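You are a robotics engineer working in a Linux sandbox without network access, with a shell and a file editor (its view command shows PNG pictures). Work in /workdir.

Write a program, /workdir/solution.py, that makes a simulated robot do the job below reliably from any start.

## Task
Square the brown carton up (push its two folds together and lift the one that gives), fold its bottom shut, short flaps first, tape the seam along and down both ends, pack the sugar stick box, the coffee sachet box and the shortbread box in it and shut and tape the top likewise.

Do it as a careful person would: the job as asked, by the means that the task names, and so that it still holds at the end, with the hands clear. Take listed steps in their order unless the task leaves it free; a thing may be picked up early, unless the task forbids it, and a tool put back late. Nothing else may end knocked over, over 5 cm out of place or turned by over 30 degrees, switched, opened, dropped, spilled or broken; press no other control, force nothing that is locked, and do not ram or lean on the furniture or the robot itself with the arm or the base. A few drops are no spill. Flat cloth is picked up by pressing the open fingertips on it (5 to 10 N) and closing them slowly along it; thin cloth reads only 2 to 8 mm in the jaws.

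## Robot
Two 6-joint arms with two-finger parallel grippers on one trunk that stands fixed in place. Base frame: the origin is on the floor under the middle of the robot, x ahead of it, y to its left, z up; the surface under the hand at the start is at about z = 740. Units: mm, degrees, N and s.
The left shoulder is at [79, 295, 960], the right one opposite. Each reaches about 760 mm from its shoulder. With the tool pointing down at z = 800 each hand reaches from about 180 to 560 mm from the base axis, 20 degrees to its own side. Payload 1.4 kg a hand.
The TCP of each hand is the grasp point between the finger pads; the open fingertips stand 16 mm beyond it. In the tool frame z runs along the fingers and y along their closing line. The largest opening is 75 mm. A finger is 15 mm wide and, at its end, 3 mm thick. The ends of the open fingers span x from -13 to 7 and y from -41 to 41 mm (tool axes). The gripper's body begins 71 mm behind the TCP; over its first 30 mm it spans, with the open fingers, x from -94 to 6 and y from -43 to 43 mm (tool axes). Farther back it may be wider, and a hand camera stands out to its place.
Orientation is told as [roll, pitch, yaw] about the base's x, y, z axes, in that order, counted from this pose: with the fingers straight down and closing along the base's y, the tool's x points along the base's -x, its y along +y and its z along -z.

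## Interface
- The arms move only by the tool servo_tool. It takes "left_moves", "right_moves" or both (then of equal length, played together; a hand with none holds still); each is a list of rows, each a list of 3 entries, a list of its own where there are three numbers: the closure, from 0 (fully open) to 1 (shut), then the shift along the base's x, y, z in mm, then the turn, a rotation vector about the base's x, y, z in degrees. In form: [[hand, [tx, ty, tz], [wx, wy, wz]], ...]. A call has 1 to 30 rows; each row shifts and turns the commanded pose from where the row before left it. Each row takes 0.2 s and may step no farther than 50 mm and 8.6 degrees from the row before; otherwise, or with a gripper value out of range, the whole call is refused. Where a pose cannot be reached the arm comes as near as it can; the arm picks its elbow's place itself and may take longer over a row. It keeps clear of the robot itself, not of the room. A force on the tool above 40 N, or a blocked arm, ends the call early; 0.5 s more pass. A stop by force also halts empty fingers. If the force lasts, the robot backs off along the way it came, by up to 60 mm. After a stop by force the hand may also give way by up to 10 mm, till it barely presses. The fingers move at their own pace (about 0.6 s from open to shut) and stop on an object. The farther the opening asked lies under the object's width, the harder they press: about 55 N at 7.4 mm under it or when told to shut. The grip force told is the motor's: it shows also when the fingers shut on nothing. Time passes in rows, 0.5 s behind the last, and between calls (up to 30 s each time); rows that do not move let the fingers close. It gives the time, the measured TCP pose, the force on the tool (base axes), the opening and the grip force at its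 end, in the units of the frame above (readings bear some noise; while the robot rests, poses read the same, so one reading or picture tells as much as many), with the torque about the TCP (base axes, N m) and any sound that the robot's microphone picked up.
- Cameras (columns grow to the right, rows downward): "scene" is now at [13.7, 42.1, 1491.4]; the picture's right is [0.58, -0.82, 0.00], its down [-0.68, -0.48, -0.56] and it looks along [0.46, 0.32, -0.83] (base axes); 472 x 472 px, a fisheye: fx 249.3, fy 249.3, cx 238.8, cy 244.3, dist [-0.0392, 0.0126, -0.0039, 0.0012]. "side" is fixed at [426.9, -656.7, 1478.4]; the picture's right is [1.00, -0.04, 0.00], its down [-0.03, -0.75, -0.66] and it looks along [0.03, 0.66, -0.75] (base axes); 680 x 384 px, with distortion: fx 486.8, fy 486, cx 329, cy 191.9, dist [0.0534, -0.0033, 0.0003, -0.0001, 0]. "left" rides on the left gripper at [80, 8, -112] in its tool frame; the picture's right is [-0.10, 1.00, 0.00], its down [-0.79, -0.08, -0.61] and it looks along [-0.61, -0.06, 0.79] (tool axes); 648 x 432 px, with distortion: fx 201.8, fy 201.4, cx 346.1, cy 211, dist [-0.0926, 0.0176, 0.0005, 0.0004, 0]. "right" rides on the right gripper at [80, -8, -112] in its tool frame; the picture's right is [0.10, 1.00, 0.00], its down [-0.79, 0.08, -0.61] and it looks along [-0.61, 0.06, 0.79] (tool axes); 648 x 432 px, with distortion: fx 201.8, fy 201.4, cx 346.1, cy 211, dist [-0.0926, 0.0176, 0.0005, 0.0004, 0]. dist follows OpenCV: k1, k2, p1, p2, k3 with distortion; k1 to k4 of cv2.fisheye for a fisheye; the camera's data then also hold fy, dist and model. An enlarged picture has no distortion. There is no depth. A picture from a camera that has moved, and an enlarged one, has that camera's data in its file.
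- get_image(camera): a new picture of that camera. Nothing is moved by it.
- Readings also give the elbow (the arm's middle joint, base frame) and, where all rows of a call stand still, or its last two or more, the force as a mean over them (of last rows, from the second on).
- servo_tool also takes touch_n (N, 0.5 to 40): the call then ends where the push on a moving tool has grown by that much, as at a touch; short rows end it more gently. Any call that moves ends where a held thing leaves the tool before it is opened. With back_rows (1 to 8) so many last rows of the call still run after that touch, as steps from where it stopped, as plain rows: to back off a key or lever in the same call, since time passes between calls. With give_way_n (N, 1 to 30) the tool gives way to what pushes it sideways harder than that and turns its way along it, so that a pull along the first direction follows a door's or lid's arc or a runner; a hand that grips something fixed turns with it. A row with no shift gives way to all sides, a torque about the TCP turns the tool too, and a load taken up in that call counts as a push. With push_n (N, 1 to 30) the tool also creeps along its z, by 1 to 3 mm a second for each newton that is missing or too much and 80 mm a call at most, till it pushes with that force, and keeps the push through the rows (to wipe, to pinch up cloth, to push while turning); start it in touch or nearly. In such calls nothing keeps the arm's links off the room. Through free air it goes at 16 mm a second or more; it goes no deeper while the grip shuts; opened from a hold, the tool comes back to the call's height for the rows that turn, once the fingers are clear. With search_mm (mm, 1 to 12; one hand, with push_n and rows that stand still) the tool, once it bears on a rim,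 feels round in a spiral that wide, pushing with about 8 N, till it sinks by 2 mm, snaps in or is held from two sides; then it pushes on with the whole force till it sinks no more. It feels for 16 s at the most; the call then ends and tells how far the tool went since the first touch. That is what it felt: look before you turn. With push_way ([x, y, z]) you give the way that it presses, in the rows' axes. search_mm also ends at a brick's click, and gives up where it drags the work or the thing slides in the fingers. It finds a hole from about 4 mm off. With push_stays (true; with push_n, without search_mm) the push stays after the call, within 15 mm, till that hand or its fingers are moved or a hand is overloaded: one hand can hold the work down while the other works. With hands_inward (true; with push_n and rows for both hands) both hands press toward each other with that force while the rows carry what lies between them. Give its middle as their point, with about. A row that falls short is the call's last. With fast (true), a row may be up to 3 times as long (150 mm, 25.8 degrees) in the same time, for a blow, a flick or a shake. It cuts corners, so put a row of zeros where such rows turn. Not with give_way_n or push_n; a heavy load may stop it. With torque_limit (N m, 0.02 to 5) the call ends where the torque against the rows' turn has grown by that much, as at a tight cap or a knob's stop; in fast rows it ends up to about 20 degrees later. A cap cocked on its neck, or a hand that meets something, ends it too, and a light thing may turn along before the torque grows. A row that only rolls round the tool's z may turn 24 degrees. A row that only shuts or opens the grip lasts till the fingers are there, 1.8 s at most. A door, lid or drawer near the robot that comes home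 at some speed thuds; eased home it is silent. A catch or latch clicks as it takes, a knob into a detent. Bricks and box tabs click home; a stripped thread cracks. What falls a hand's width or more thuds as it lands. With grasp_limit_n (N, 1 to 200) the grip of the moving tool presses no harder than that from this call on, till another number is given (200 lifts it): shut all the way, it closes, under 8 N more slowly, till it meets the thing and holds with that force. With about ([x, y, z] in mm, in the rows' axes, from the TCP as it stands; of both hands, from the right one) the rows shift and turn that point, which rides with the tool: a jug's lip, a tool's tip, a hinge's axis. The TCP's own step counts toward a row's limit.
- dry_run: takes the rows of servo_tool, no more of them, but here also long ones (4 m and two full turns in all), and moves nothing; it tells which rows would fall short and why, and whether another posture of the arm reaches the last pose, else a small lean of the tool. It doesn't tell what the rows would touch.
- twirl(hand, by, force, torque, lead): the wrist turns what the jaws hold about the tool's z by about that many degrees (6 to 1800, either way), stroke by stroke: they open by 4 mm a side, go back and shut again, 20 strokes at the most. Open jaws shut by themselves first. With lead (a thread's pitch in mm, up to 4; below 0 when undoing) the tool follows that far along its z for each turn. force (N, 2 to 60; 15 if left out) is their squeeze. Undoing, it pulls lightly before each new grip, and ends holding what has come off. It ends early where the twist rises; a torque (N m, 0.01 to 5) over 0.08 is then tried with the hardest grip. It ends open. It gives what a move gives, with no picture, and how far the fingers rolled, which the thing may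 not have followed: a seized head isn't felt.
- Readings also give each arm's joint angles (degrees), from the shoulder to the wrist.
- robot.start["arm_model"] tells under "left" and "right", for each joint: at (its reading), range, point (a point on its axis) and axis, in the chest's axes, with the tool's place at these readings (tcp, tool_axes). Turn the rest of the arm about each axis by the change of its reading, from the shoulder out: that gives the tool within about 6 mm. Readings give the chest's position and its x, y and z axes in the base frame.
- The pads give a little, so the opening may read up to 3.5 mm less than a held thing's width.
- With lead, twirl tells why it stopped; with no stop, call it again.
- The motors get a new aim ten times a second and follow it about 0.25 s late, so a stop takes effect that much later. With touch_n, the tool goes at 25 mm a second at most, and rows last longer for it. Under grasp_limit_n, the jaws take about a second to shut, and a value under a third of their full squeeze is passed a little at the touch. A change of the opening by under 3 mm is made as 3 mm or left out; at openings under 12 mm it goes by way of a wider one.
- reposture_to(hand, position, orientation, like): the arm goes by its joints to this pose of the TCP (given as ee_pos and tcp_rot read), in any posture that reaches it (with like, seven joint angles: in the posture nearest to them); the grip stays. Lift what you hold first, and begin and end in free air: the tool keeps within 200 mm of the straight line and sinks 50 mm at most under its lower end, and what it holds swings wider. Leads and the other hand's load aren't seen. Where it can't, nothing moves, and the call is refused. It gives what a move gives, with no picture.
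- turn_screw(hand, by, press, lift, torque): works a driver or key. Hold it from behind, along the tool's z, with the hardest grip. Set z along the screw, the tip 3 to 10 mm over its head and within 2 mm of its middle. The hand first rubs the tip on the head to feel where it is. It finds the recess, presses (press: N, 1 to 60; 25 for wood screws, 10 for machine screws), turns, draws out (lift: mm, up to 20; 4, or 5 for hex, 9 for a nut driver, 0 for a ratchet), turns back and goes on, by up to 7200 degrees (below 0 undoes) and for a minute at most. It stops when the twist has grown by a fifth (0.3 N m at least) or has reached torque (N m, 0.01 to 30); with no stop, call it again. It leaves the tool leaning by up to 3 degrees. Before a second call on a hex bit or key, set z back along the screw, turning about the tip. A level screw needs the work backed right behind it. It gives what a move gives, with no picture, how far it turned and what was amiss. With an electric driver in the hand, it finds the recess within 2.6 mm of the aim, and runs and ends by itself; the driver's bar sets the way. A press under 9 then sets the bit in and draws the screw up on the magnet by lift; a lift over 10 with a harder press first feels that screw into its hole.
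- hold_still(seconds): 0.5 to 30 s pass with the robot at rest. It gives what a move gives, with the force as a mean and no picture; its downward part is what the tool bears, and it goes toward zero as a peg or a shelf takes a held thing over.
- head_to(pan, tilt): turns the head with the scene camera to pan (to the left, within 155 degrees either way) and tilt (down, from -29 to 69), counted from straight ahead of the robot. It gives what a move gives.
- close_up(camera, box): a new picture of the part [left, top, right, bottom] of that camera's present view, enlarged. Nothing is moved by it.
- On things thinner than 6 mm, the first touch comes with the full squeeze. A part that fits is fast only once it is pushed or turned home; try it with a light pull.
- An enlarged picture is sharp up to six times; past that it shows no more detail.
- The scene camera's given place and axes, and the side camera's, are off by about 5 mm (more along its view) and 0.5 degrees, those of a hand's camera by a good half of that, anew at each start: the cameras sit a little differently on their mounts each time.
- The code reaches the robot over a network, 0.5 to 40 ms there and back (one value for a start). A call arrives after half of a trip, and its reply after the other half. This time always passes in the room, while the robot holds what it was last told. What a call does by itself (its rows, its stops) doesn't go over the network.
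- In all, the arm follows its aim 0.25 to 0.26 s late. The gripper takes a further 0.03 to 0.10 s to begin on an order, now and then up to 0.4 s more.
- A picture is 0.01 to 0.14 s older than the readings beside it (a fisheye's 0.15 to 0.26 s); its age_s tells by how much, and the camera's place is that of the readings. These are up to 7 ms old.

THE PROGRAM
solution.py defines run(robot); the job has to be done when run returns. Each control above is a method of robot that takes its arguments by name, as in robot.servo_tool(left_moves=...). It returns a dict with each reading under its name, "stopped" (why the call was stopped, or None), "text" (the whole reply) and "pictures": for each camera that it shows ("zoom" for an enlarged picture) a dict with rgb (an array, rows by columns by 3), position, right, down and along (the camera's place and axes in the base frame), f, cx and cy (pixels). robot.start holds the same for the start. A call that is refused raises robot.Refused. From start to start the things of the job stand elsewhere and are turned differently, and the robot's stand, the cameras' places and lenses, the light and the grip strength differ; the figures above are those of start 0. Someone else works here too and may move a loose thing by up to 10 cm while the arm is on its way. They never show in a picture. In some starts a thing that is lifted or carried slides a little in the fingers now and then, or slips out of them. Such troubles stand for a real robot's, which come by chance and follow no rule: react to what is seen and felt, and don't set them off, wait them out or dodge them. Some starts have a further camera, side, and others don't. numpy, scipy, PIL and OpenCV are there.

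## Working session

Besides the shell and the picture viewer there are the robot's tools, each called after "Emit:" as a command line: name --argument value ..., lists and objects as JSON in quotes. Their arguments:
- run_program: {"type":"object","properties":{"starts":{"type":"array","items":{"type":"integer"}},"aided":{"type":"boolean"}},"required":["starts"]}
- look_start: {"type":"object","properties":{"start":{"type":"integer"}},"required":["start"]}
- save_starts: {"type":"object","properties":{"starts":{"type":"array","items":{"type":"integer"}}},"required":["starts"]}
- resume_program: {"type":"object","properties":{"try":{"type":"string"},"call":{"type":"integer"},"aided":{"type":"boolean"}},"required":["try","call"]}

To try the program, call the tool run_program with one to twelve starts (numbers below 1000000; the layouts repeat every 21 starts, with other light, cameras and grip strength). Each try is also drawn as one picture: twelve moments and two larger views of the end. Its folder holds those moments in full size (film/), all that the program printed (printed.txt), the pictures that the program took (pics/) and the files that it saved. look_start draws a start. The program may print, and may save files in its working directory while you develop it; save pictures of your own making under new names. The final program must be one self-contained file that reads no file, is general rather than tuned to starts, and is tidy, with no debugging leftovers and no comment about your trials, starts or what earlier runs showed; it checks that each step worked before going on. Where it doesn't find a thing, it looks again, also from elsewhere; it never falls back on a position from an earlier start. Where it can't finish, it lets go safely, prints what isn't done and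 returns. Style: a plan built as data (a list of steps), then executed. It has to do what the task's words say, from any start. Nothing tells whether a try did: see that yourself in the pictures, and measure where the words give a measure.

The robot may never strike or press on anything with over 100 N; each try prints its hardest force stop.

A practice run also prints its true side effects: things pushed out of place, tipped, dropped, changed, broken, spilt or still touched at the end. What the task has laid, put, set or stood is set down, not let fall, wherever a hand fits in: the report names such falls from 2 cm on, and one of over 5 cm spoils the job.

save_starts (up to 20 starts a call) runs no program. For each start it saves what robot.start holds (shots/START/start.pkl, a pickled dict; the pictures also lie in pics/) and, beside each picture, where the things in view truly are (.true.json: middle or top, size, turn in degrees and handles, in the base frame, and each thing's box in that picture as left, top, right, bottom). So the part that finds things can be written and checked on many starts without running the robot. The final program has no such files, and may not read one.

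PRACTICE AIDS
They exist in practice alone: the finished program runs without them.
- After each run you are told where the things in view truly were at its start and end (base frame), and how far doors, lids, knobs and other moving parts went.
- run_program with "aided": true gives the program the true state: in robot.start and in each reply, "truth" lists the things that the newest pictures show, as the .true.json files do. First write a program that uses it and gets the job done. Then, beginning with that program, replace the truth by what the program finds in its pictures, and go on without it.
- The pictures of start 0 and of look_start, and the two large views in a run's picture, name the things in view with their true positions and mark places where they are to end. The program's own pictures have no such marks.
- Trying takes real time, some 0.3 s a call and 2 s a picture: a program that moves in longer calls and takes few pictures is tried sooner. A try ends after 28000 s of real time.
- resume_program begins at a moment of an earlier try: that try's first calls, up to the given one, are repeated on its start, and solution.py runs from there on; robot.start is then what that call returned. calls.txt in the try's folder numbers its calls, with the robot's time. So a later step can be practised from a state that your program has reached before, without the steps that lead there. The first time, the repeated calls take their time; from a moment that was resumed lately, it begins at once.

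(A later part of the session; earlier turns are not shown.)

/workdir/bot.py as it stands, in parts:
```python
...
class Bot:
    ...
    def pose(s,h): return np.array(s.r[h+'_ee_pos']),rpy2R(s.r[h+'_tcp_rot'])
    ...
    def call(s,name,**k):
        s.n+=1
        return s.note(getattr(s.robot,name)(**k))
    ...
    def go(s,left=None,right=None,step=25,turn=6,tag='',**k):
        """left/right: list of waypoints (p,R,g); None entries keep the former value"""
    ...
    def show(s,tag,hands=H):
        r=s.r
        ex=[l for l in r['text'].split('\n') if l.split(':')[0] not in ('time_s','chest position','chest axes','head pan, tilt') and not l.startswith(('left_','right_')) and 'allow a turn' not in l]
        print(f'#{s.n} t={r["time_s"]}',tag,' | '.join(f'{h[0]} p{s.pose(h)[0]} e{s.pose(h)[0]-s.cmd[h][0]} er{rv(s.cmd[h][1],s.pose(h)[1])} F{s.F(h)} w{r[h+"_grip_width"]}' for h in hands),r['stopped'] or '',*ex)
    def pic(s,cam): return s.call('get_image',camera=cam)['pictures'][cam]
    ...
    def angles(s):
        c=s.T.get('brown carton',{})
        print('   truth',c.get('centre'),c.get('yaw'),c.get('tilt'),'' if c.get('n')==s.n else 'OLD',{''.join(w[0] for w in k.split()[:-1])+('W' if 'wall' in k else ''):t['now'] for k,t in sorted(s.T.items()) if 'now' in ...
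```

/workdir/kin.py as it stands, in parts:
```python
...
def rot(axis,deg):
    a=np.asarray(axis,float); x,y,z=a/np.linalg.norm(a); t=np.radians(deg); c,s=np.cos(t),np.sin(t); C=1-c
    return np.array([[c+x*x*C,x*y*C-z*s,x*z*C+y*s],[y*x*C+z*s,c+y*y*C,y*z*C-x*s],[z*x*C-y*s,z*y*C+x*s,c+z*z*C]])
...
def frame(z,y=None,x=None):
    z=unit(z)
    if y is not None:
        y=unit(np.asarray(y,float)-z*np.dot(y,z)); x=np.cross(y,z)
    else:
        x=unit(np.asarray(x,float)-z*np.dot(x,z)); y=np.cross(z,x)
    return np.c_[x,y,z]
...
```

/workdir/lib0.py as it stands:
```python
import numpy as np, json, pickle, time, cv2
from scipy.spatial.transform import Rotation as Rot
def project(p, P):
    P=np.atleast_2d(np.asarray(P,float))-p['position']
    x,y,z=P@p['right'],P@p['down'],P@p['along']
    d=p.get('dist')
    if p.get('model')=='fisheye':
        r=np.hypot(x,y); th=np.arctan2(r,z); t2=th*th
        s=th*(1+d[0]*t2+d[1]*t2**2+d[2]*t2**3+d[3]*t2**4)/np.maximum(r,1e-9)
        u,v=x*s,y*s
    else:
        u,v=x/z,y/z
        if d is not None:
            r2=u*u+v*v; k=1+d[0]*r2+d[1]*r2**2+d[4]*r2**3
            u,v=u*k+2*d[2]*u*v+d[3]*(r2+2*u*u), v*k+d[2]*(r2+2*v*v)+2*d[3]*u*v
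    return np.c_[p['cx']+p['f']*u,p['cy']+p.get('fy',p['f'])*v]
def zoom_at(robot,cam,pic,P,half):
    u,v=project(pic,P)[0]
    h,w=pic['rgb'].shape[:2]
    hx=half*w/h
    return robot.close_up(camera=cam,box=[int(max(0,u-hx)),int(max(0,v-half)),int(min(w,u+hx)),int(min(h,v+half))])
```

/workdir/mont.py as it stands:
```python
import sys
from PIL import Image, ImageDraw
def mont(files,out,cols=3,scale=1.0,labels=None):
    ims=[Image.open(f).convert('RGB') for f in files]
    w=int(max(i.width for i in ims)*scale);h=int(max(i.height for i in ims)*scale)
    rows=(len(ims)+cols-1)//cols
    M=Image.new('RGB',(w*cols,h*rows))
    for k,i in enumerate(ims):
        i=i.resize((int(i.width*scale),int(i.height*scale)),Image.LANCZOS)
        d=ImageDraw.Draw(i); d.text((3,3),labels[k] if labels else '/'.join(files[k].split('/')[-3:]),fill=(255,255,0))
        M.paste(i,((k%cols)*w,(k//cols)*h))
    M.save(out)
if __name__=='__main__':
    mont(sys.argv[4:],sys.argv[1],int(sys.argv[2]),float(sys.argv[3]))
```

View /workdir/v/a.png

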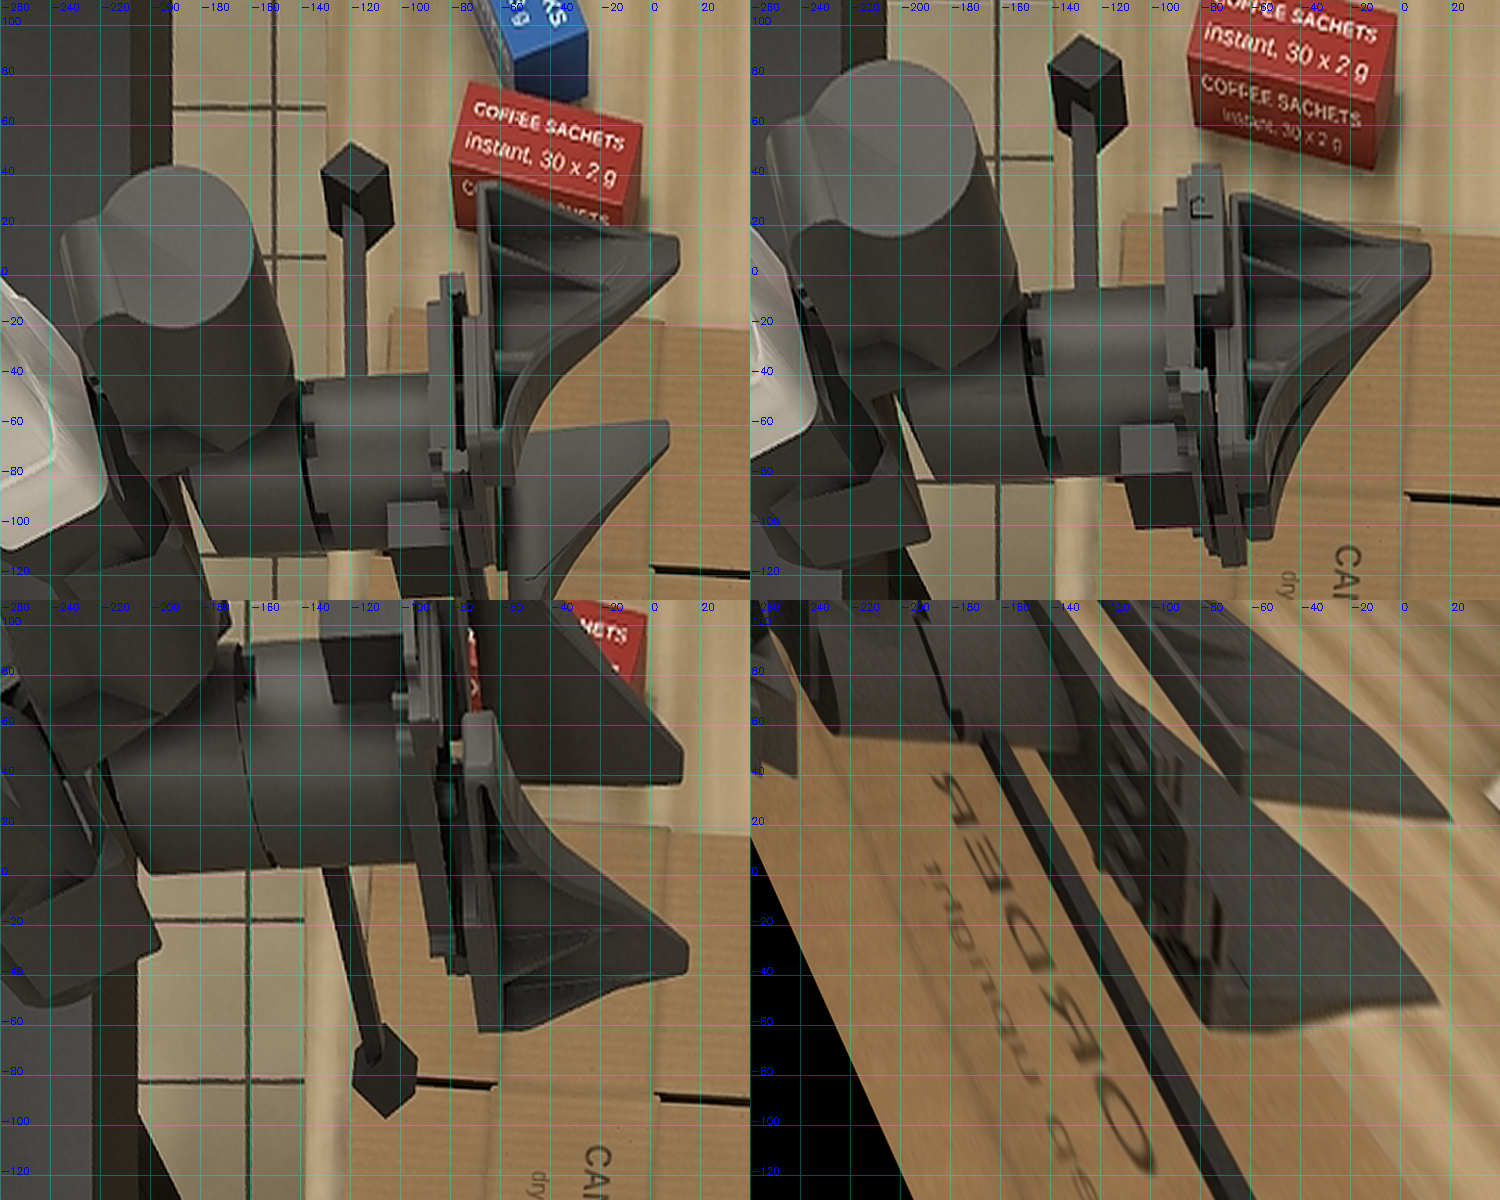

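```bash
cd /workdir
cat > solution.py <<'E'
import sys,warnings; sys.path.insert(0,'/workdir'); warnings.simplefilter('ignore')
from bot import *
def tip(P,R): return np.asarray(P,float)-R[:,2]*16
def run(robot):
    b=Bot(robot)
    b.call('head_to',pan=-10,tilt=58)
    C=b.T['brown carton']; c=np.array(C['centre']); c[2]=740; y=np.radians(C['yaw']); a=np.array([np.cos(y),np.sin(y),0]); t=np.cross(Z,a)
    RL=rot(t,-30)@rot(a,15)@frame(-Z,y=-a); RR=rot(t,45)@rot(a,15)@frame(-Z,y=-a)
    if RL[:,2]@a<0: RL=rot(t,30)@rot(a,15)@frame(-Z,y=-a); RR=rot(t,-45)@rot(a,15)@frame(-Z,y=-a)
    print(RL[:,2],RR[:,2])
    L=c-a*132; Rp=c+a*305
    b.go(left=(tip(L+Z*80,RL),RL,1),right=(tip(Rp+Z*80,RR),RR,1),step=40,turn=8)
    b.go(left=(tip(L+Z*15,RL),),right=(tip(Rp+Z*15,RR),))
    b.go(left=(tip(L-Z*15,RL),),touch_n=4,step=3)
    b.go(right=(tip(Rp-Z*15,RR),),touch_n=4,step=3)
    b.pic('side'); b.angles()
    dz=b.pose('right')[0][2]-tip(Rp,RR)[2]+1
    h=c+a*(120-10)+Z*dz
    b.go(right=(tip(h+a*160,RR),),step=5); b.pic('side'); b.angles()
    for al in (10,30,50,70,90,110):
        W=[(tip(h+160*(a*np.cos(np.radians(x))+Z*np.sin(np.radians(x))),RR),) for x in np.arange(max(0,al-20),al+1,5)[1:]]
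        b.go(right=W); b.pic('side'); b.angles()
    for al in (90,70,50):
        W=[(tip(h+160*(a*np.cos(np.radians(x))+Z*np.sin(np.radians(x))),RR),) for x in np.arange(al+20,al-1,-5)[1:]]
        b.go(right=W); b.pic('side'); b.angles()
E
```

```text
(no output)
```

Emit:
run_program --starts '[1]' --aided true

```text
start 1: the program ran to its end; ended at 21 s after 26 calls; force stops 0; side effects: none; picture: runs/006_start1/film.png
truly, at the start (base frame, mm): brown carton middle [471.0, -60.0, 742.0], turned -88.0 degrees; sugar stick box middle [330.0, 179.0, 758.0], turned 31.0 degrees; brown carton inside top [427.0, -62.0, 828.0], turned -88.0 degrees; coffee sachet box middle [462.0, 197.0, 760.0], turned -97.0 degrees; shortbread box middle [582.0, 190.0, 757.0], turned 12.0 degrees; brown carton left bottom flap middle [380.0, -29.0, 749.0], turned to 0.0 degrees (shut 90.0, open 0.0); brown carton front bottom flap middle [377.0, -64.0, 742.0], turned to 0.0 degrees (shut 90.0, open 0.0); brown carton back bottom flap middle [384.0, -234.0, 752.0], turned to 0.0 degrees (shut 90.0, open 0.0); brown carton left wall middle [470.0, -25.0, 749.0], turned to 2.0 degrees (shut 90.0, open 0.0); brown carton right bottom flap middle [390.0, -269.0, 745.0], turned to -0.0 degrees (shut 90.0, open 0.0); brown carton back wall middle [478.0, -230.0, 752.0], turned to 178.0 degrees (shut 90.0, open 0.0); brown carton left top flap middle [559.0, -21.0, 749.0], turned to 0.0 degrees (shut 90.0, open 0.0); brown carton right wall middle [480.0, -265.0, 745.0], turned to 2.0 degrees (shut 90.0, open 0.0); brown carton front top flap middle [565.0, -56.0, 742.0], turned to 0.0 degrees (shut 90.0, open 0.0); brown carton back top flap middle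 [572.0, -226.0, 752.0], turned to 0.0 degrees (shut 90.0, open 0.0); brown carton right top flap middle [570.0, -261.0, 745.0], turned to -0.0 degrees (shut 90.0, open 0.0)
truly, at the end (base frame, mm): brown carton middle [471.0, -59.0, 742.0], turned -88.0 degrees; sugar stick box middle [330.0, 179.0, 758.0], turned 31.0 degrees; brown carton inside top [426.0, -61.0, 828.0], turned -88.0 degrees; coffee sachet box middle [462.0, 197.0, 760.0], turned -97.0 degrees; shortbread box middle [582.0, 190.0, 757.0], turned 12.0 degrees; brown carton left wall middle [470.0, -24.0, 749.0], turned to 2.0 degrees (shut 90.0, open 0.0); brown carton left bottom flap middle [380.0, -28.0, 749.0], turned to 0.0 degrees (shut 90.0, open 0.0); brown carton left top flap middle [559.0, -20.0, 749.0], turned to 0.0 degrees (shut 90.0, open 0.0); brown carton right wall middle [480.0, -264.0, 745.0], turned to 2.0 degrees (shut 90.0, open 0.0); brown carton back wall middle [478.0, -229.0, 752.0], turned to 178.0 degrees (shut 90.0, open 0.0); brown carton front bottom flap middle [377.0, -63.0, 742.0], turned to 0.0 degrees (shut 90.0, open 0.0); brown carton front top flap middle [565.0, -55.0, 742.0], turned to 0.0 degrees (shut 90.0, open 0.0); brown carton right bottom flap middle [390.0, -268.0, 745.0], turned to -0.0 degrees (shut 90.0, open 0.0); brown carton back bottom flap middle [385.0, -233.0, 752.0], turned to 0.0 degrees (shut 90.0, open 0.0); brown carton back top flap middle [572.0, -225.0, 752.0], turned to 0.0 degrees (shut 90.0, open 0.0); red tape gun middle [602.0, -469.0, 769.0], turned 18.0 degrees
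truly, parts that move: brown carton left bottom flap turns from 90 (shut) to 0 (open) degrees: 0 at the start, 0 to 0 on the way, 0 at the end; brown carton front bottom flap turns from 90 (shut) to 0 (open) degrees: 0 at the start, 0 to 0 on the way, 0 at the end; brown carton back bottom flap turns from 90 (shut) to 0 (open) degrees: 0 at the start, 0 to 0 on the way, 0 at the end; brown carton left wall turns from 90 (shut) to 0 (open) degrees: 2 at the start, 2 to 2 on the way, 2 at the end; brown carton right bottom flap turns from 90 (shut) to 0 (open) degrees: -0 at the start, -0 to -0 on the way, -0 at the end; brown carton back wall turns from 90 (shut) to 0 (open) degrees: 178 at the start, 178 to 178 on the way, 178 at the end; brown carton left top flap turns from 90 (shut) to 0 (open) degrees: 0 at the start, 0 to 0 on the way, 0 at the end; brown carton right wall turns from 90 (shut) to 0 (open) degrees: 2 at the start, 2 to 2 on the way, 2 at the end
7] e[-2.7 -1.2 -4.2] er[-0.   0.5 -0. ] F[ 3.9 -3.3 -2.1] w0.0 
   truth [471.0, -59.0, 742.0] -88.0 0  {'bb': 0.0, 'bt': 0.0, 'bW': 178.0, 'fb': 0.0, 'ft': 0.0, 'lb': 0.0, 'lt': 0.0, 'lW': 2.0, 'rt': -0.0}
#9 t=10.4  r p[ 475.6 -341.4  792.2] e[-1.  -2.9 -4.5] er[-0.3 -0.2  0. ] F[ 4.5 -2.2 -2.1] w0.0 
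   truth [471.0, -59.0, 742.0] -88.0 0  {'bb': 0.0, 'bt': 0.0, 'bW': 178.0, 'fb': 0.0, 'ft': 0.0, 'lb': 0.0, 'lt': 0.0, 'lW': 2.0}
#11 t=11.8  r p[ 475.6 -321.5  844.3] e[-0.3 -2.  -4.6] er[-0.3 -0.2  0. ] F[ 2.7 -2.3 -1.5] w0.0 
   truth [471.0, -59.0, 742.0] -88.0 0  {'bb': 0.0, 'bt': 0.0, 'bW': 178.0, 'fb': 0.0, 'ft': 0.0, 'lb': 0.0, 'lt': 0.0, 'lW': 2.0, 'rb': -0.0}
#13 t=13.1  r p[ 475.9 -284.9  887.4] e[ 1.2 -1.1 -4.1] er[-0.1 -0.1 -0. ] F[ 6.7 -2.4 -1. ] w0.0 
   truth [471.0, -59.0, 742.0] -88.0 0  {'bb': 0.0, 'bt': 0.0, 'bW': 178.0, 'fb': 0.0, 'ft': 0.0, 'lb': 0.0, 'lt': 0.0, 'lW': 2.0, 'rb': -0.0, 'rW': 2.0}
#15 t=14.5  r p[ 472.4 -235.9  916.9] e[-0.6 -0.2 -2.4] er[0.3 0.3 0.1] F[ 8.5 -4.  -0.3] w0.0 
   truth [471.0, -59.0, 742.0] -88.0 0  {'bb': 0.0, 'bt': 0.0, 'bW': 178.0, 'fb': 0.0, 'ft': 0.0, 'lb': 0.0, 'lt': 0.0, 'lW': 2.0, 'rb': -0.0, 'rt': -0.0, 'rW': 2.0}
#17 t=15.9  r p[ 470.7 -180.6  926.5] e[-0.4  0.4 -2.4] er[0.3 0.4 0.1] F[ 4.6 -0.5 -0.4] w0.0 
   truth [471.0, -59.0, 742.0] -88.0 0  {'bb': 0.0, 'bt': 0.0, 'bW': 178.0, 'fb': 0.0, 'ft': 0.0, 'lb': 0.0, 'lt': 0.0, 'lW': 2.0, 'rb': -0.0, 'rt': -0.0, 'rW': 2.0}
#19 t=17.2  r p[ 467.9 -126.5  916.3] e[-1.3 -0.2 -3. ] er[0.2 0.5 0.1] F[-3.2 -0.5 -0.8] w0.0 
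   truth [471.0, -59.0, 742.0] -88.0 0  {'bb': 0.0, 'bt': 0.0, 'bW': 178.0, 'fb': 0.0, 'ft': 0.0, 'lb': 0.0, 'lt': 0.0, 'lW': 2.0, 'rb': -0.0, 'rt': -0.0, 'rW': 2.0}
#21 t=18.6  r p[ 470.6 -180.5  927.8] e[-0.5  0.5 -1.1] er[-0.2 -0.1 -0.1] F[-4.5  1.  -1.4] w0.0 
   truth [471.0, -59.0, 742.0] -88.0 0  {'bb': 0.0, 'bt': 0.0, 'bW': 178.0, 'fb': 0.0, 'ft': 0.0, 'lb': 0.0, 'lt': 0.0, 'lW': 2.0, 'rb': -0.0, 'rt': -0.0, 'rW': 2.0}
#23 t=20.0  r p[ 472.4 -236.2  918.2] e[-0.6 -0.5 -1.1] er[-0.3 -0.1 -0.2] F[-2.6  1.7  0.7] w0.0 
   truth [471.0, -59.0, 742.0] -88.0 0  {'bb': 0.0, 'bt': 0.0, 'bW': 178.0, 'fb': 0.0, 'ft': 0.0, 'lb': 0.0, 'lt': 0.0, 'lW': 2.0, 'rb': -0.0, 'rt': -0.0, 'rW': 2.0}
#25 t=21.4  r p[ 474.3 -281.9  890.3] e[-0.4  1.9 -1.2] er[-0.3 -0.1 -0.1] F[-3.5  2.2  0.1] w0.0 
   truth [471.0, -59.0, 742.0] -88.0 0  {'bb': 0.0, 'bt': 0.0, 'bW': 178.0, 'fb': 0.0, 'ft': 0.0, 'lb': 0.0, 'lt': 0.0, 'lW': 2.0, 'rb': -0.0, 'rW': 2.0}
```

```bash
cd /workdir; grep -v truth runs/006_start1/printed.txt | head -8; python3 mont.py v/a.png 2 1 runs/006_start1/pics/00{7,9}_side.png
```

```text
[ 0.3 -0.5 -0.8] [ 0.2  0.7 -0.7]
#2 t=4.0  l p[463.6  81.  836.9] e[1.6 1.5 3.5] er[ 0.3 -0.4  0.1] F[ 4.4 -1.4  2.3] w0.0 | r p[ 479.1 -375.   831.5] e[1.2 0.9 0.6] er[-0.2  0.1  0.1] F[-11.6   8.1   0.6] w0.0 
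#3 t=5.1  l p[464.1  78.6 772.4] e[ 2.1 -0.9  4. ] er[ 0.3 -0.4  0. ] F[-4.1  1.7  2.6] w0.0 | r p[ 479.  -376.1  767.8] e[ 1.1 -0.2  1.9] er[-0.2  0.2  0.1] F[-5.3  4.1  2.4] w0.0 
#4 t=6.1  l p[463.1  79.7 768.6] e[0. 0. 0.] er[0. 0. 0.] F[ 1.5 -0.4 -1. ] w0.0 stopped in row 2 (left hand): the force on the tool changed by as much as was asked; the commanded pose now lies on the row's line, as far along as the tool got stopped in row 2 (left hand): the force on the tool changed by as much as was asked; the commanded pose now lies on the row's line, as far along as the tool got
#5 t=7.2  r p[ 479.4 -376.   767.9] e[0. 0. 0.] er[0. 0. 0.] F[-1.   1.4 -0.7] w0.0 stopped in row 3 (right hand): the force on the tool changed by as much as was asked; the commanded pose now lies on the row's line, as far along as the tool got stopped in row 3 (right hand): the force on the tool changed by as much as was asked; the commanded pose now lies on the row's line, as far along as the tool got
#7 t=9.4  r p[ 474.  -342.1  764.7] e[-2.7 -1.2 -4.2] er[-0.   0.5 -0. ] F[ 3.9 -3.3 -2.1] w0.0 
#9 t=10.4  r p[ 475.6 -341.4  792.2] e[-1.  -2.9 -4.5] er[-0.3 -0.2  0. ] F[ 4.5 -2.2 -2.1] w0.0 
#11 t=11.8  r p[ 475.6 -321.5  844.3] e[-0.3 -2.  -4.6] er[-0.3 -0.2  0. ] F[ 2.7 -2.3 -1.5] w0.0 
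```

View /workdir/v/a.png

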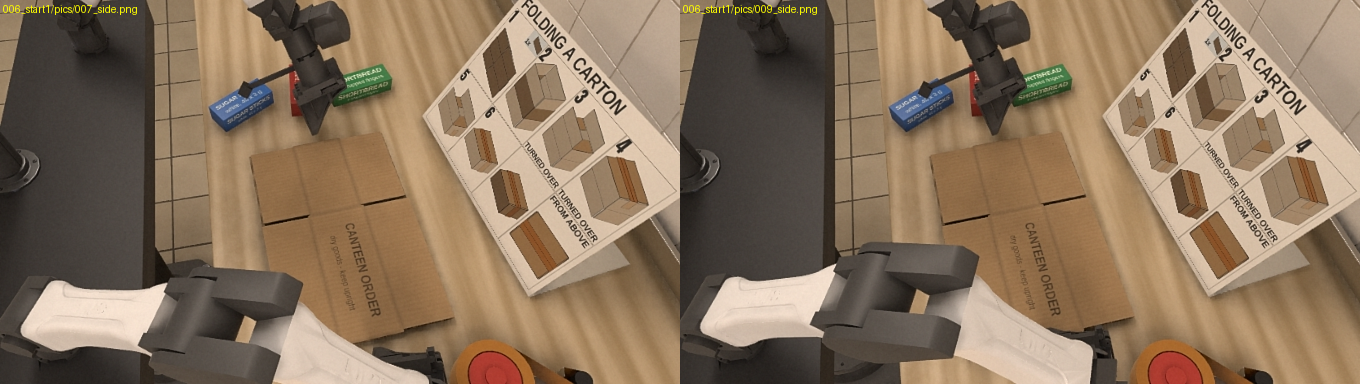

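```bash
cd /workdir; python3 - <<'E'
s=open('solution.py').read()
s=s.replace("""    b.go(left=(tip(L-Z*15,RL),),touch_n=4,step=3)
    b.go(right=(tip(Rp-Z*15,RR),),touch_n=4,step=3)
""","""    for dz in (5,0,-5,-10,-15,-20):
        b.go(left=(tip(L+Z*dz,RL),),right=(tip(Rp+Z*dz,RR),),step=5)
    zl=b.pose('left')[0][2]; zr=b.pose('right')[0][2]
    b.go(left=([*b.cmd['left'][0][:2],zl-1],),right=([*b.cmd['right'][0][:2],zr+1],))
""")
open('solution.py','w').write(s)
s=open('bot.py').read()
s=s.replace("r['stopped'] or '',*ex)","(r['stopped'] or '')[:90],*[e for e in ex if e!=r['stopped']])")
open('bot.py','w').write(s)
E
```

```text
(no output)
```

Emit:
run_program --starts '[1]' --aided true

```text
start 1: the program ran to its end; ended at 25 s after 31 calls; force stops 0; side effects: order carton right is still touched; order carton left is still touched; picture: runs/007_start1/film.png
truly, at the start (base frame, mm): brown carton middle [471.0, -60.0, 742.0], turned -88.0 degrees; sugar stick box middle [330.0, 179.0, 758.0], turned 31.0 degrees; brown carton inside top [427.0, -62.0, 828.0], turned -88.0 degrees; coffee sachet box middle [462.0, 197.0, 760.0], turned -97.0 degrees; shortbread box middle [582.0, 190.0, 757.0], turned 12.0 degrees; brown carton left bottom flap middle [380.0, -29.0, 749.0], turned to 0.0 degrees (shut 90.0, open 0.0); brown carton front bottom flap middle [377.0, -64.0, 742.0], turned to 0.0 degrees (shut 90.0, open 0.0); brown carton back bottom flap middle [384.0, -234.0, 752.0], turned to 0.0 degrees (shut 90.0, open 0.0); brown carton left wall middle [470.0, -25.0, 749.0], turned to 2.0 degrees (shut 90.0, open 0.0); brown carton right bottom flap middle [390.0, -269.0, 745.0], turned to -0.0 degrees (shut 90.0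, open 0.0); brown carton back wall middle [478.0, -230.0, 752.0], turned to 178.0 degrees (shut 90.0, open 0.0); brown carton left top flap middle [559.0, -21.0, 749.0], turned to 0.0 degrees (shut 90.0, open 0.0); brown carton right wall middle [480.0, -265.0, 745.0], turned to 2.0 degrees (shut 90.0, open 0.0); brown carton front top flap middle [565.0, -56.0, 742.0], turned to 0.0 degrees (shut 90.0, open 0.0); brown carton back top flap middle [572.0, -226.0, 752.0], turned to 0.0 degrees (shut 90.0, open 0.0); brown carton right top flap middle [570.0, -261.0, 745.0], turned to -0.0 degrees (shut 90.0, open 0.0)
truly, at the end (base frame, mm): brown carton middle [471.0, -45.0, 774.0], turned -87.0 degrees; sugar stick box middle [330.0, 179.0, 758.0], turned 31.0 degrees; brown carton inside top [425.0, -23.0, 858.0], turned -87.0 degrees; coffee sachet box middle [462.0, 197.0, 760.0], turned -97.0 degrees; shortbread box middle [582.0, 190.0, 757.0], turned 12.0 degrees; brown carton right wall middle [479.0, -229.0, 858.0], turned to 21.3 degrees (shut 90.0, open 0.0); brown carton left wall middle [468.0, 5.0, 796.0], turned to 21.3 degrees (shut 90.0, open 0.0); brown carton right bottom flap middle [389.0, -233.0, 858.0], turned to -0.2 degrees (shut 90.0, open 0.0); brown carton back wall middle [477.0, -179.0, 880.0], turned to 158.7 degrees (shut 90.0, open 0.0); brown carton right top flap middle [569.0, -225.0, 858.0], turned to -0.1 degrees (shut 90.0, open 0.0); brown carton left bottom flap middle [379.0, 1.0, 796.0], turned to 0.0 degrees (shut 90.0, open 0.0); brown carton left top flap middle [558.0, 9.0, 796.0], turned to 0.0 degrees (shut 90.0, open 0.0); brown carton back bottom flap middle [383.0, -183.0, 880.0], turned to 0.2 degrees (shut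 90.0, open 0.0); brown carton back top flap middle [570.0, -175.0, 880.0], turned to 0.1 degrees (shut 90.0, open 0.0); brown carton front bottom flap middle [377.0, -49.0, 774.0], turned to -0.0 degrees (shut 90.0, open 0.0); brown carton front top flap middle [564.0, -40.0, 774.0], turned to 0.4 degrees (shut 90.0, open 0.0)
truly, parts that move: brown carton left bottom flap turns from 90 (shut) to 0 (open) degrees: 0 at the start, 0 to 0 on the way, 0 at the end; brown carton front bottom flap turns from 90 (shut) to 0 (open) degrees: 0 at the start, 0 to 0 on the way, -0 at the end; brown carton back bottom flap turns from 90 (shut) to 0 (open) degrees: 0 at the start, 0 to 0.2 on the way, 0.2 at the end; brown carton left wall turns from 90 (shut) to 0 (open) degrees: 2 at the start, 2 to 28.3 on the way, 21.3 at the end; brown carton right bottom flap turns from 90 (shut) to 0 (open) degrees: -0 at the start, -0.2 to -0 on the way, -0.2 at the end; brown carton back wall turns from 90 (shut) to 0 (open) degrees: 178 at the start, 151.7 to 178 on the way, 158.7 at the end; brown carton left top flap turns from 90 (shut) to 0 (open) degrees: 0 at the start, 0 to 0 on the way, 0 at the end; brown carton right wall turns from 90 (shut) to 0 (open) degrees: 2 at the start, 2 to 23.1 on the way, 21.3 at the end
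p[ 476.7 -344.8  750.7] e[ 0.  -3.9 -1.6] er[ 0.3 -0.3 -0.4] F[ 3.  -3.2 -1.6] w0.0 
   truth [470.0, -49.0, 742.0] -87.0 0  {'bb': 0.0, 'bt': 0.0, 'bW': 178.0, 'fb': 0.0, 'ft': 0.0, 'lb': 0.0, 'lt': 0.0, 'lW': 2.0, 'rt': -0.0, 'rW': 2.0}
#14 t=13.6  r p[ 477.8 -343.1  775.5] e[ 1.2 -4.6 -4.6] er[-0.3 -0.7 -0.2] F[ 1.7 -1.5 -2.6] w0.0 
   truth [471.0, -49.0, 749.0] -87.0 4  {'bb': 0.0, 'bt': 0.0, 'bW': 178.0, 'fb': 0.0, 'ft': 0.0, 'lb': 0.0, 'lt': 0.0, 'lW': 2.0, 'rt': -0.0, 'rW': 2.0}
#16 t=15.0  r p[ 481.9 -334.2  828.2] e[  6.  -14.7  -4.1] er[-2.2 -2.1 -0.9] F[ 8.5 -8.7 -2.9] w0.0 
   truth [472.0, -47.0, 764.0] -86.0 11  {'bb': 0.0, 'bt': 0.0, 'bW': 178.0, 'fb': 0.0, 'ft': 0.0, 'lb': 0.0, 'lt': 0.0, 'lW': 2.0, 'rt': -0.0, 'rW': 2.0}
#18 t=16.4  r p[ 489.7 -319.6  872.8] e[ 15.  -35.8  -2.1] er[-5.8 -4.3 -2.3] F[  3.4 -11.1   2.2] w0.0 
   truth [475.0, -43.0, 778.0] -85.0 17  {'bb': 0.0, 'bt': 0.0, 'bW': 178.0, 'fb': 0.0, 'ft': 0.0, 'lb': 0.0, 'lt': 0.0, 'lW': 2.0, 'rt': -0.0}
#20 t=17.7  r p[ 482.6 -249.1  900.4] e[  9.6 -13.4  -2.3] er[-2.3 -2.4 -1.2] F[ 6.1 -5.5  0.6] w0.0 
   truth [473.0, -32.0, 805.0] -86.0 31  {'bb': 0.2, 'bt': 0.1, 'bW': 177.5, 'fb': -0.0, 'ft': 0.2, 'lb': 0.0, 'lt': 0.0, 'lW': 2.5, 'rt': -0.1}
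#22 t=19.1  r p[ 490.4 -207.5  940.2] e[ 19.3 -26.5  27.9] er[ 0.5 -4.7 -3.9] F[  0.3 -11.1   9.2] w0.0 
   truth [475.0, -35.0, 800.0] -85.0 29  {'bb': 0.2, 'bt': 0.0, 'bW': 151.7, 'fb': -0.0, 'ft': 0.2, 'lb': 0.0, 'lt': 0.0, 'lW': 28.3, 'rt': -0.1}
#24 t=20.5  r p[ 468.2 -128.4  903.3] e[-1.  -2.1  0.6] er[ 0.1  0.1 -0.1] F[-5.  -0.8  0.8] w0.0 
   truth [471.0, -22.0, 820.0] -87.0 41  {'bb': 0.2, 'bt': 0.1, 'bW': 156.9, 'fb': -0.0, 'ft': 0.5, 'lb': 0.0, 'lt': 0.0, 'lW': 23.1, 'rt': -0.1, 'rW': 23.1}
#26 t=21.9  r p[ 471.  -181.4  910.3] e[-0.1 -0.4 -2. ] er[-0.3  0.3 -0.4] F[-0.5  0.6 -0.3] w0.0 
   truth [472.0, -29.0, 810.0] -87.0 35  {'bb': 0.2, 'bt': 0.1, 'bW': 158.6, 'fb': -0.0, 'ft': 0.5, 'lb': 0.0, 'lt': 0.0, 'lW': 21.4, 'rt': -0.1, 'rW': 21.4}
#28 t=23.2  r p[ 472.9 -236.1  901.1] e[-0.1 -0.4 -1.6] er[-0.6  0.1 -0.2] F[ 4.2  1.5 -0.8] w0.0 
   truth [471.0, -37.0, 796.0] -87.0 27  {'bb': 0.2, 'bt': 0.1, 'bW': 158.7, 'fb': -0.0, 'ft': 0.5, 'lb': 0.0, 'lt': 0.0, 'lW': 21.3, 'rt': -0.1}
#30 t=24.6  r p[ 474.2 -284.   874.4] e[-0.5 -0.2 -0.5] er[-0.7 -0.  -0.1] F[-4.6  2.9 -1.1] w0.0 
   truth [471.0, -45.0, 774.0] -87.0 16  {'bb': 0.2, 'bt': 0.1, 'bW': 158.7, 'fb': -0.0, 'ft': 0.4, 'lb': 0.0, 'lt': 0.0, 'lW': 21.3, 'rt': -0.1}
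```

```bash
cd /workdir; R=$(ls -d runs/* | tail -1); head -24 $R/printed.txt; python3 mont.py v/a.png 3 0.8 $R/pics/0{11,13,15,17,19,21,23,25,29}_side.png
```

```text
[ 0.3 -0.5 -0.8] [ 0.2  0.7 -0.7]
#2 t=4.0  l p[462.8  80.1 836.9] e[0.8 0.6 3.5] er[ 0.3 -0.5  0.1] F[ 4.  -1.1  2.5] w0.0 | r p[ 479.4 -375.7  831.4] e[1.5 0.2 0.5] er[-0.2 -0.  -0.2] F[-7.5  5.3  0.9] w0.0 
#3 t=5.1  l p[464.8  79.  772.5] e[ 2.8 -0.5  4.1] er[ 0.3 -0.6  0. ] F[ 0.3 -0.2  1.4] w0.0 | r p[ 479.2 -376.1  768.1] e[ 1.3 -0.2  2.2] er[-0.2  0.1 -0.1] F[0.  0.6 1.4] w0.0 
#4 t=6.0  l p[464.4  79.7 761.6] e[2.4 0.2 3.2] er[ 0.3 -0.5  0. ] F[ 0.2 -0.2  1.3] w0.0 | r p[ 478.3 -376.4  758.7] e[ 0.4 -0.5  2.8] er[-0.2  0.2 -0.1] F[-4.   3.3  1.5] w0.0 
#5 t=6.8  l p[464.7  80.6 756.6] e[2.7 1.1 3.2] er[ 0.3 -0.5  0.1] F[-5.2  0.6  3. ] w0.0 | r p[ 478.2 -375.6  752.8] e[0.3 0.3 1.9] er[-0.2  0.3 -0. ] F[-0.6  1.   3. ] w0.0 
#6 t=7.5  l p[464.3  79.7 755.4] e[2.3 0.2 7. ] er[ 0.2 -0.5  0.1] F[-2.8  1.3  3.5] w0.0 | r p[ 479.3 -374.9  751.1] e[1.4 1.  5.2] er[-0.2 -0.   0.1] F[ 6.3 -5.4 -1.2] w0.0 
#7 t=8.3  l p[464.   79.3 754.9] e[ 2.  -0.2 11.5] er[ 0.  -0.4 -0. ] F[-9.5  4.4  8.6] w0.0 | r p[ 478.5 -376.2  750.5] e[ 0.6 -0.3  9.6] er[ 0.   0.  -0.1] F[-4.4  1.4  4.2] w0.0 
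#8 t=9.0  l p[463.9  79.  754.6] e[ 1.9 -0.5 16.2] er[-0.8 -0.3 -0.2] F[-5.   3.7  9.5] w0.0 | r p[ 479.1 -375.3  750. ] e[ 1.2  0.6 14.1] er[ 0.8 -0.1 -0.3] F[-5.4  2.4  5.5] w0.0 
#9 t=9.8  l p[464.1  79.2 754.2] e[ 2.1 -0.3 20.8] er[-1.4 -0.1 -0.2] F[-7.1  3.1  9.7] w0.0 | r p[ 478.9 -375.1  749.1] e[ 1.   0.8 18.2] er[ 1.4  0.1 -0.8] F[-8.5  4.9  7.3] w0.0 
#10 t=10.5  l p[464.   79.3 755.7] e[ 2.  -0.2  2.5] er[-1.4 -0.1 -0.2] F[ 4.7  0.8 -1.6] w0.0 | r p[ 478.3 -374.5  751.3] e[0.4 1.4 1.2] er[ 1.6  0.4 -0.8] F[ 2.6 -2.4 -0.9] w0.0 
   truth [471.0, -60.0, 742.0] -88.0 0  {'bb': 0.0, 'bt': 0.0, 'bW': 178.0, 'fb': 0.0, 'ft': 0.0, 'lb': 0.0, 'lt': 0.0, 'lW': 2.0, 'rt': -0.0, 'rW': 2.0}
#12 t=12.7  r p[ 476.7 -344.8  750.7] e[ 0.  -3.9 -1.6] er[ 0.3 -0.3 -0.4] F[ 3.  -3.2 -1.6] w0.0 
   truth [470.0, -49.0, 742.0] -87.0 0  {'bb': 0.0, 'bt': 0.0, 'bW': 178.0, 'fb': 0.0, 'ft': 0.0, 'lb': 0.0, 'lt': 0.0, 'lW': 2.0, 'rt': -0.0, 'rW': 2.0}
#14 t=13.6  r p[ 477.8 -343.1  775.5] e[ 1.2 -4.6 -4.6] er[-0.3 -0.7 -0.2] F[ 1.7 -1.5 -2.6] w0.0 
   truth [471.0, -49.0, 749.0] -87.0 4  {'bb': 0.0, 'bt': 0.0, 'bW': 178.0, 'fb': 0.0, 'ft': 0.0, 'lb': 0.0, 'lt': 0.0, 'lW': 2.0, 'rt': -0.0, 'rW': 2.0}
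#16 t=15.0  r p[ 481.9 -334.2  828.2] e[  6.  -14.7  -4.1] er[-2.2 -2.1 -0.9] F[ 8.5 -8.7 -2.9] w0.0 
   truth [472.0, -47.0, 764.0] -86.0 11  {'bb': 0.0, 'bt': 0.0, 'bW': 178.0, 'fb': 0.0, 'ft': 0.0, 'lb': 0.0, 'lt': 0.0, 'lW': 2.0, 'rt': -0.0, 'rW': 2.0}
#18 t=16.4  r p[ 489.7 -319.6  872.8] e[ 15.  -35.8  -2.1] er[-5.8 -4.3 -2.3] F[  3.4 -11.1   2.2] w0.0 
   truth [475.0, -43.0, 778.0] -85.0 17  {'bb': 0.0, 'bt': 0.0, 'bW': 178.0, 'fb': 0.0, 'ft': 0.0, 'lb': 0.0, 'lt': 0.0, 'lW': 2.0, 'rt': -0.0}
#20 t=17.7  r p[ 482.6 -249.1  900.4] e[  9.6 -13.4  -2.3] er[-2.3 -2.4 -1.2] F[ 6.1 -5.5  0.6] w0.0 
   truth [473.0, -32.0, 805.0] -86.0 31  {'bb': 0.2, 'bt': 0.1, 'bW': 177.5, 'fb': -0.0, 'ft': 0.2, 'lb': 0.0, 'lt': 0.0, 'lW': 2.5, 'rt': -0.1}
#22 t=19.1  r p[ 490.4 -207.5  940.2] e[ 19.3 -26.5  27.9] er[ 0.5 -4.7 -3.9] F[  0.3 -11.1   9.2] w0.0 
   truth [475.0, -35.0, 800.0] -85.0 29  {'bb': 0.2, 'bt': 0.0, 'bW': 151.7, 'fb': -0.0, 'ft': 0.2, 'lb': 0.0, 'lt': 0.0, 'lW': 28.3, 'rt': -0.1}
#24 t=20.5  r p[ 468.2 -128.4  903.3] e[-1.  -2.1  0.6] er[ 0.1  0.1 -0.1] F[-5.  -0.8  0.8] w0.0 Traceback (most recent call last):
  File "/workdir/mont.py", line 14, in <module>
    mont(sys.argv[4:],sys.argv[1],int(sys.argv[2]),float(sys.argv[3]))
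    ~~~~^^^^^^^^^^^^^^^^^^^^^^^^^^^^^^^^^^^^^^^^^^^^^^^^^^^^^^^^^^^^^^
  File "/workdir/mont.py", line 4, in mont
    ims=[Image.open(f).convert('RGB') for f in files]
         ~~~~~~~~~~^^^
    fp = builtins.open(filename, "rb")
FileNotFoundError: [Errno 2] No such file or directory: 'runs/007_start1/pics/011_side.png'
```

View /workdir/v/a.png

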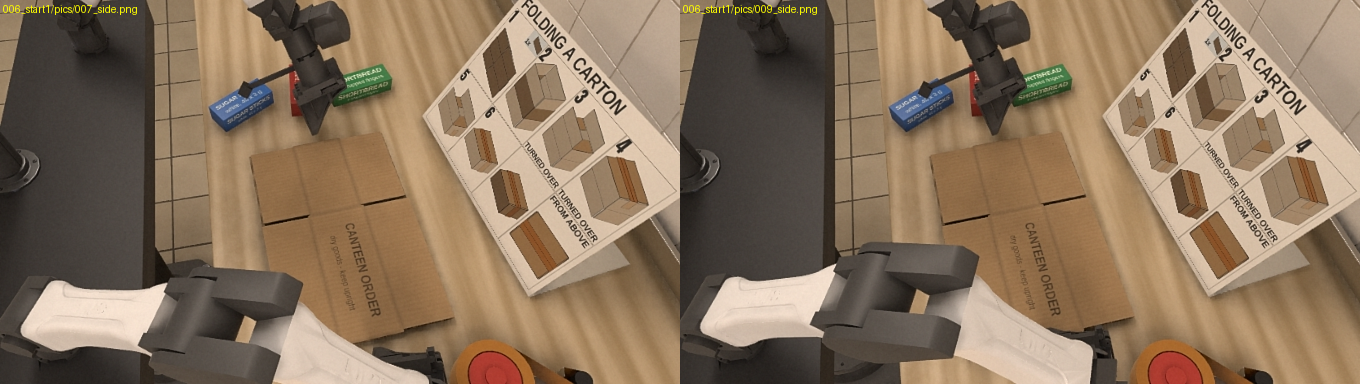

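```bash
cd /workdir; cat > last.sh <<'E'
#!/bin/bash
# last.sh cols scale pattern [slice]  -> montage of newest run's pictures
R=${RUN:-$(ls -d runs/* | sort -t/ -k2 -V | tail -1)}
F=$(ls $R/pics/*$3*.png | grep -v /000_ | sed -n "${4:-1,\$}p")
python3 mont.py v/a.png $1 $2 $F
E
chmod +x last.sh; ./last.sh 3 0.8 side 2,10
```

```text
(no output)
```

View /workdir/v/a.png

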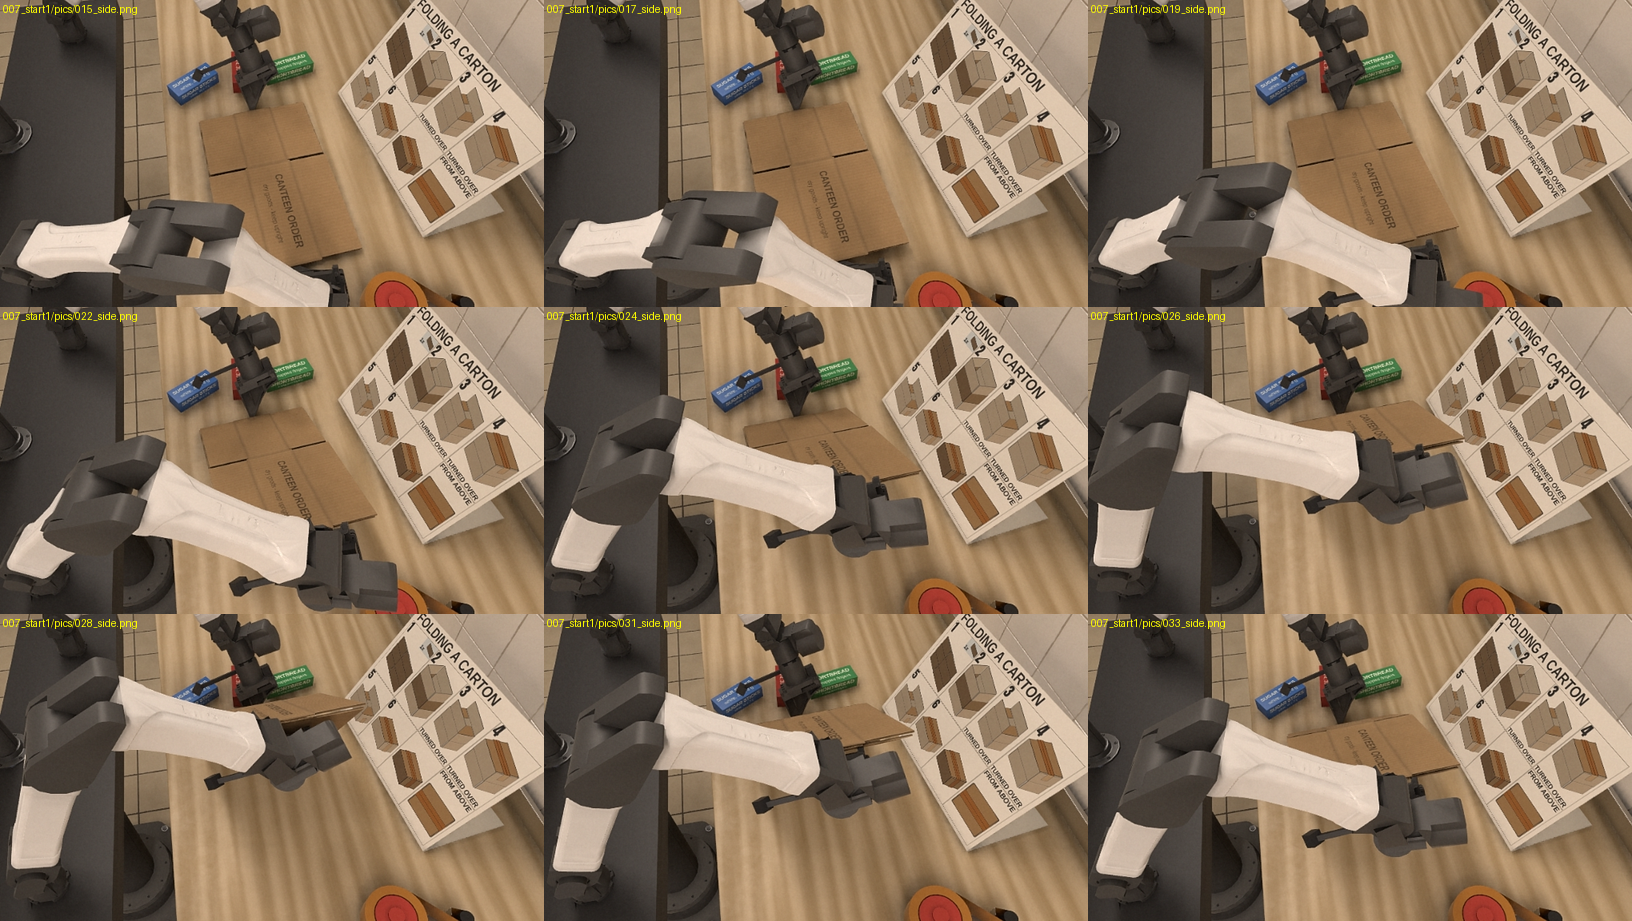

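```bash
cd /workdir
cat > solution.py <<'E'
import sys,warnings; sys.path.insert(0,'/workdir'); warnings.simplefilter('ignore')
from bot import *
def at(P,R,o=(0,0,16)): return np.asarray(P,float)-R@np.array(o,float)
def run(robot):
    b=Bot(robot)
    b.call('head_to',pan=-10,tilt=58)
    C=b.T['brown carton']; c=np.array(C['centre']); c[2]=740; y=np.radians(C['yaw']); a=np.array([np.cos(y),np.sin(y),0]); t=np.cross(Z,a)
    RL=frame(-Z*np.cos(.45)+a*np.sin(.45)+0.15*t,y=-a); RR=frame(-Z*np.cos(.6)-a*np.sin(.6)+0.1*t,y=-a)
    L=c-a*128; Rp=c+a*300; o=(0,-37.5,16)
    b.go(left=(at(L+Z*80,RL),RL,1),right=(at(Rp+Z*80,RR,o),RR,0),step=40,turn=8)
    b.go(left=(at(L-Z*10,RL),),right=(at(Rp-Z*8,RR,o),),step=12)
    b.go(right=(at(Rp-a*30-Z*2,RR,o),),step=6); b.pic('scene'); b.angles()
    b.go(right=(at(Rp-a*35+Z*25,RR,o),),step=6); b.angles()
    for i,d in enumerate((15,30,45,60,75)):
        b.go(left=(at(L-Z*10+a*d,RL),),right=(at(Rp-a*(35+d)+Z*30,RR,o),),step=6); b.angles()
        if b.T['left wall']['now']>12: break
    b.pic('side')
    h=c+a*(120)
    for al in (50,70,90,100,110,90,70):
        x=np.radians(al)
        b.go(left=(at(L-Z*10+a*15,RL),),right=(at(h+170*(a*np.cos(x)+Z*np.sin(x))-a*10-Z*35,RR,o),),step=10); b.angles()
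        if al in (70,100): b.pic('side')
E
```

```text
(no output)
```

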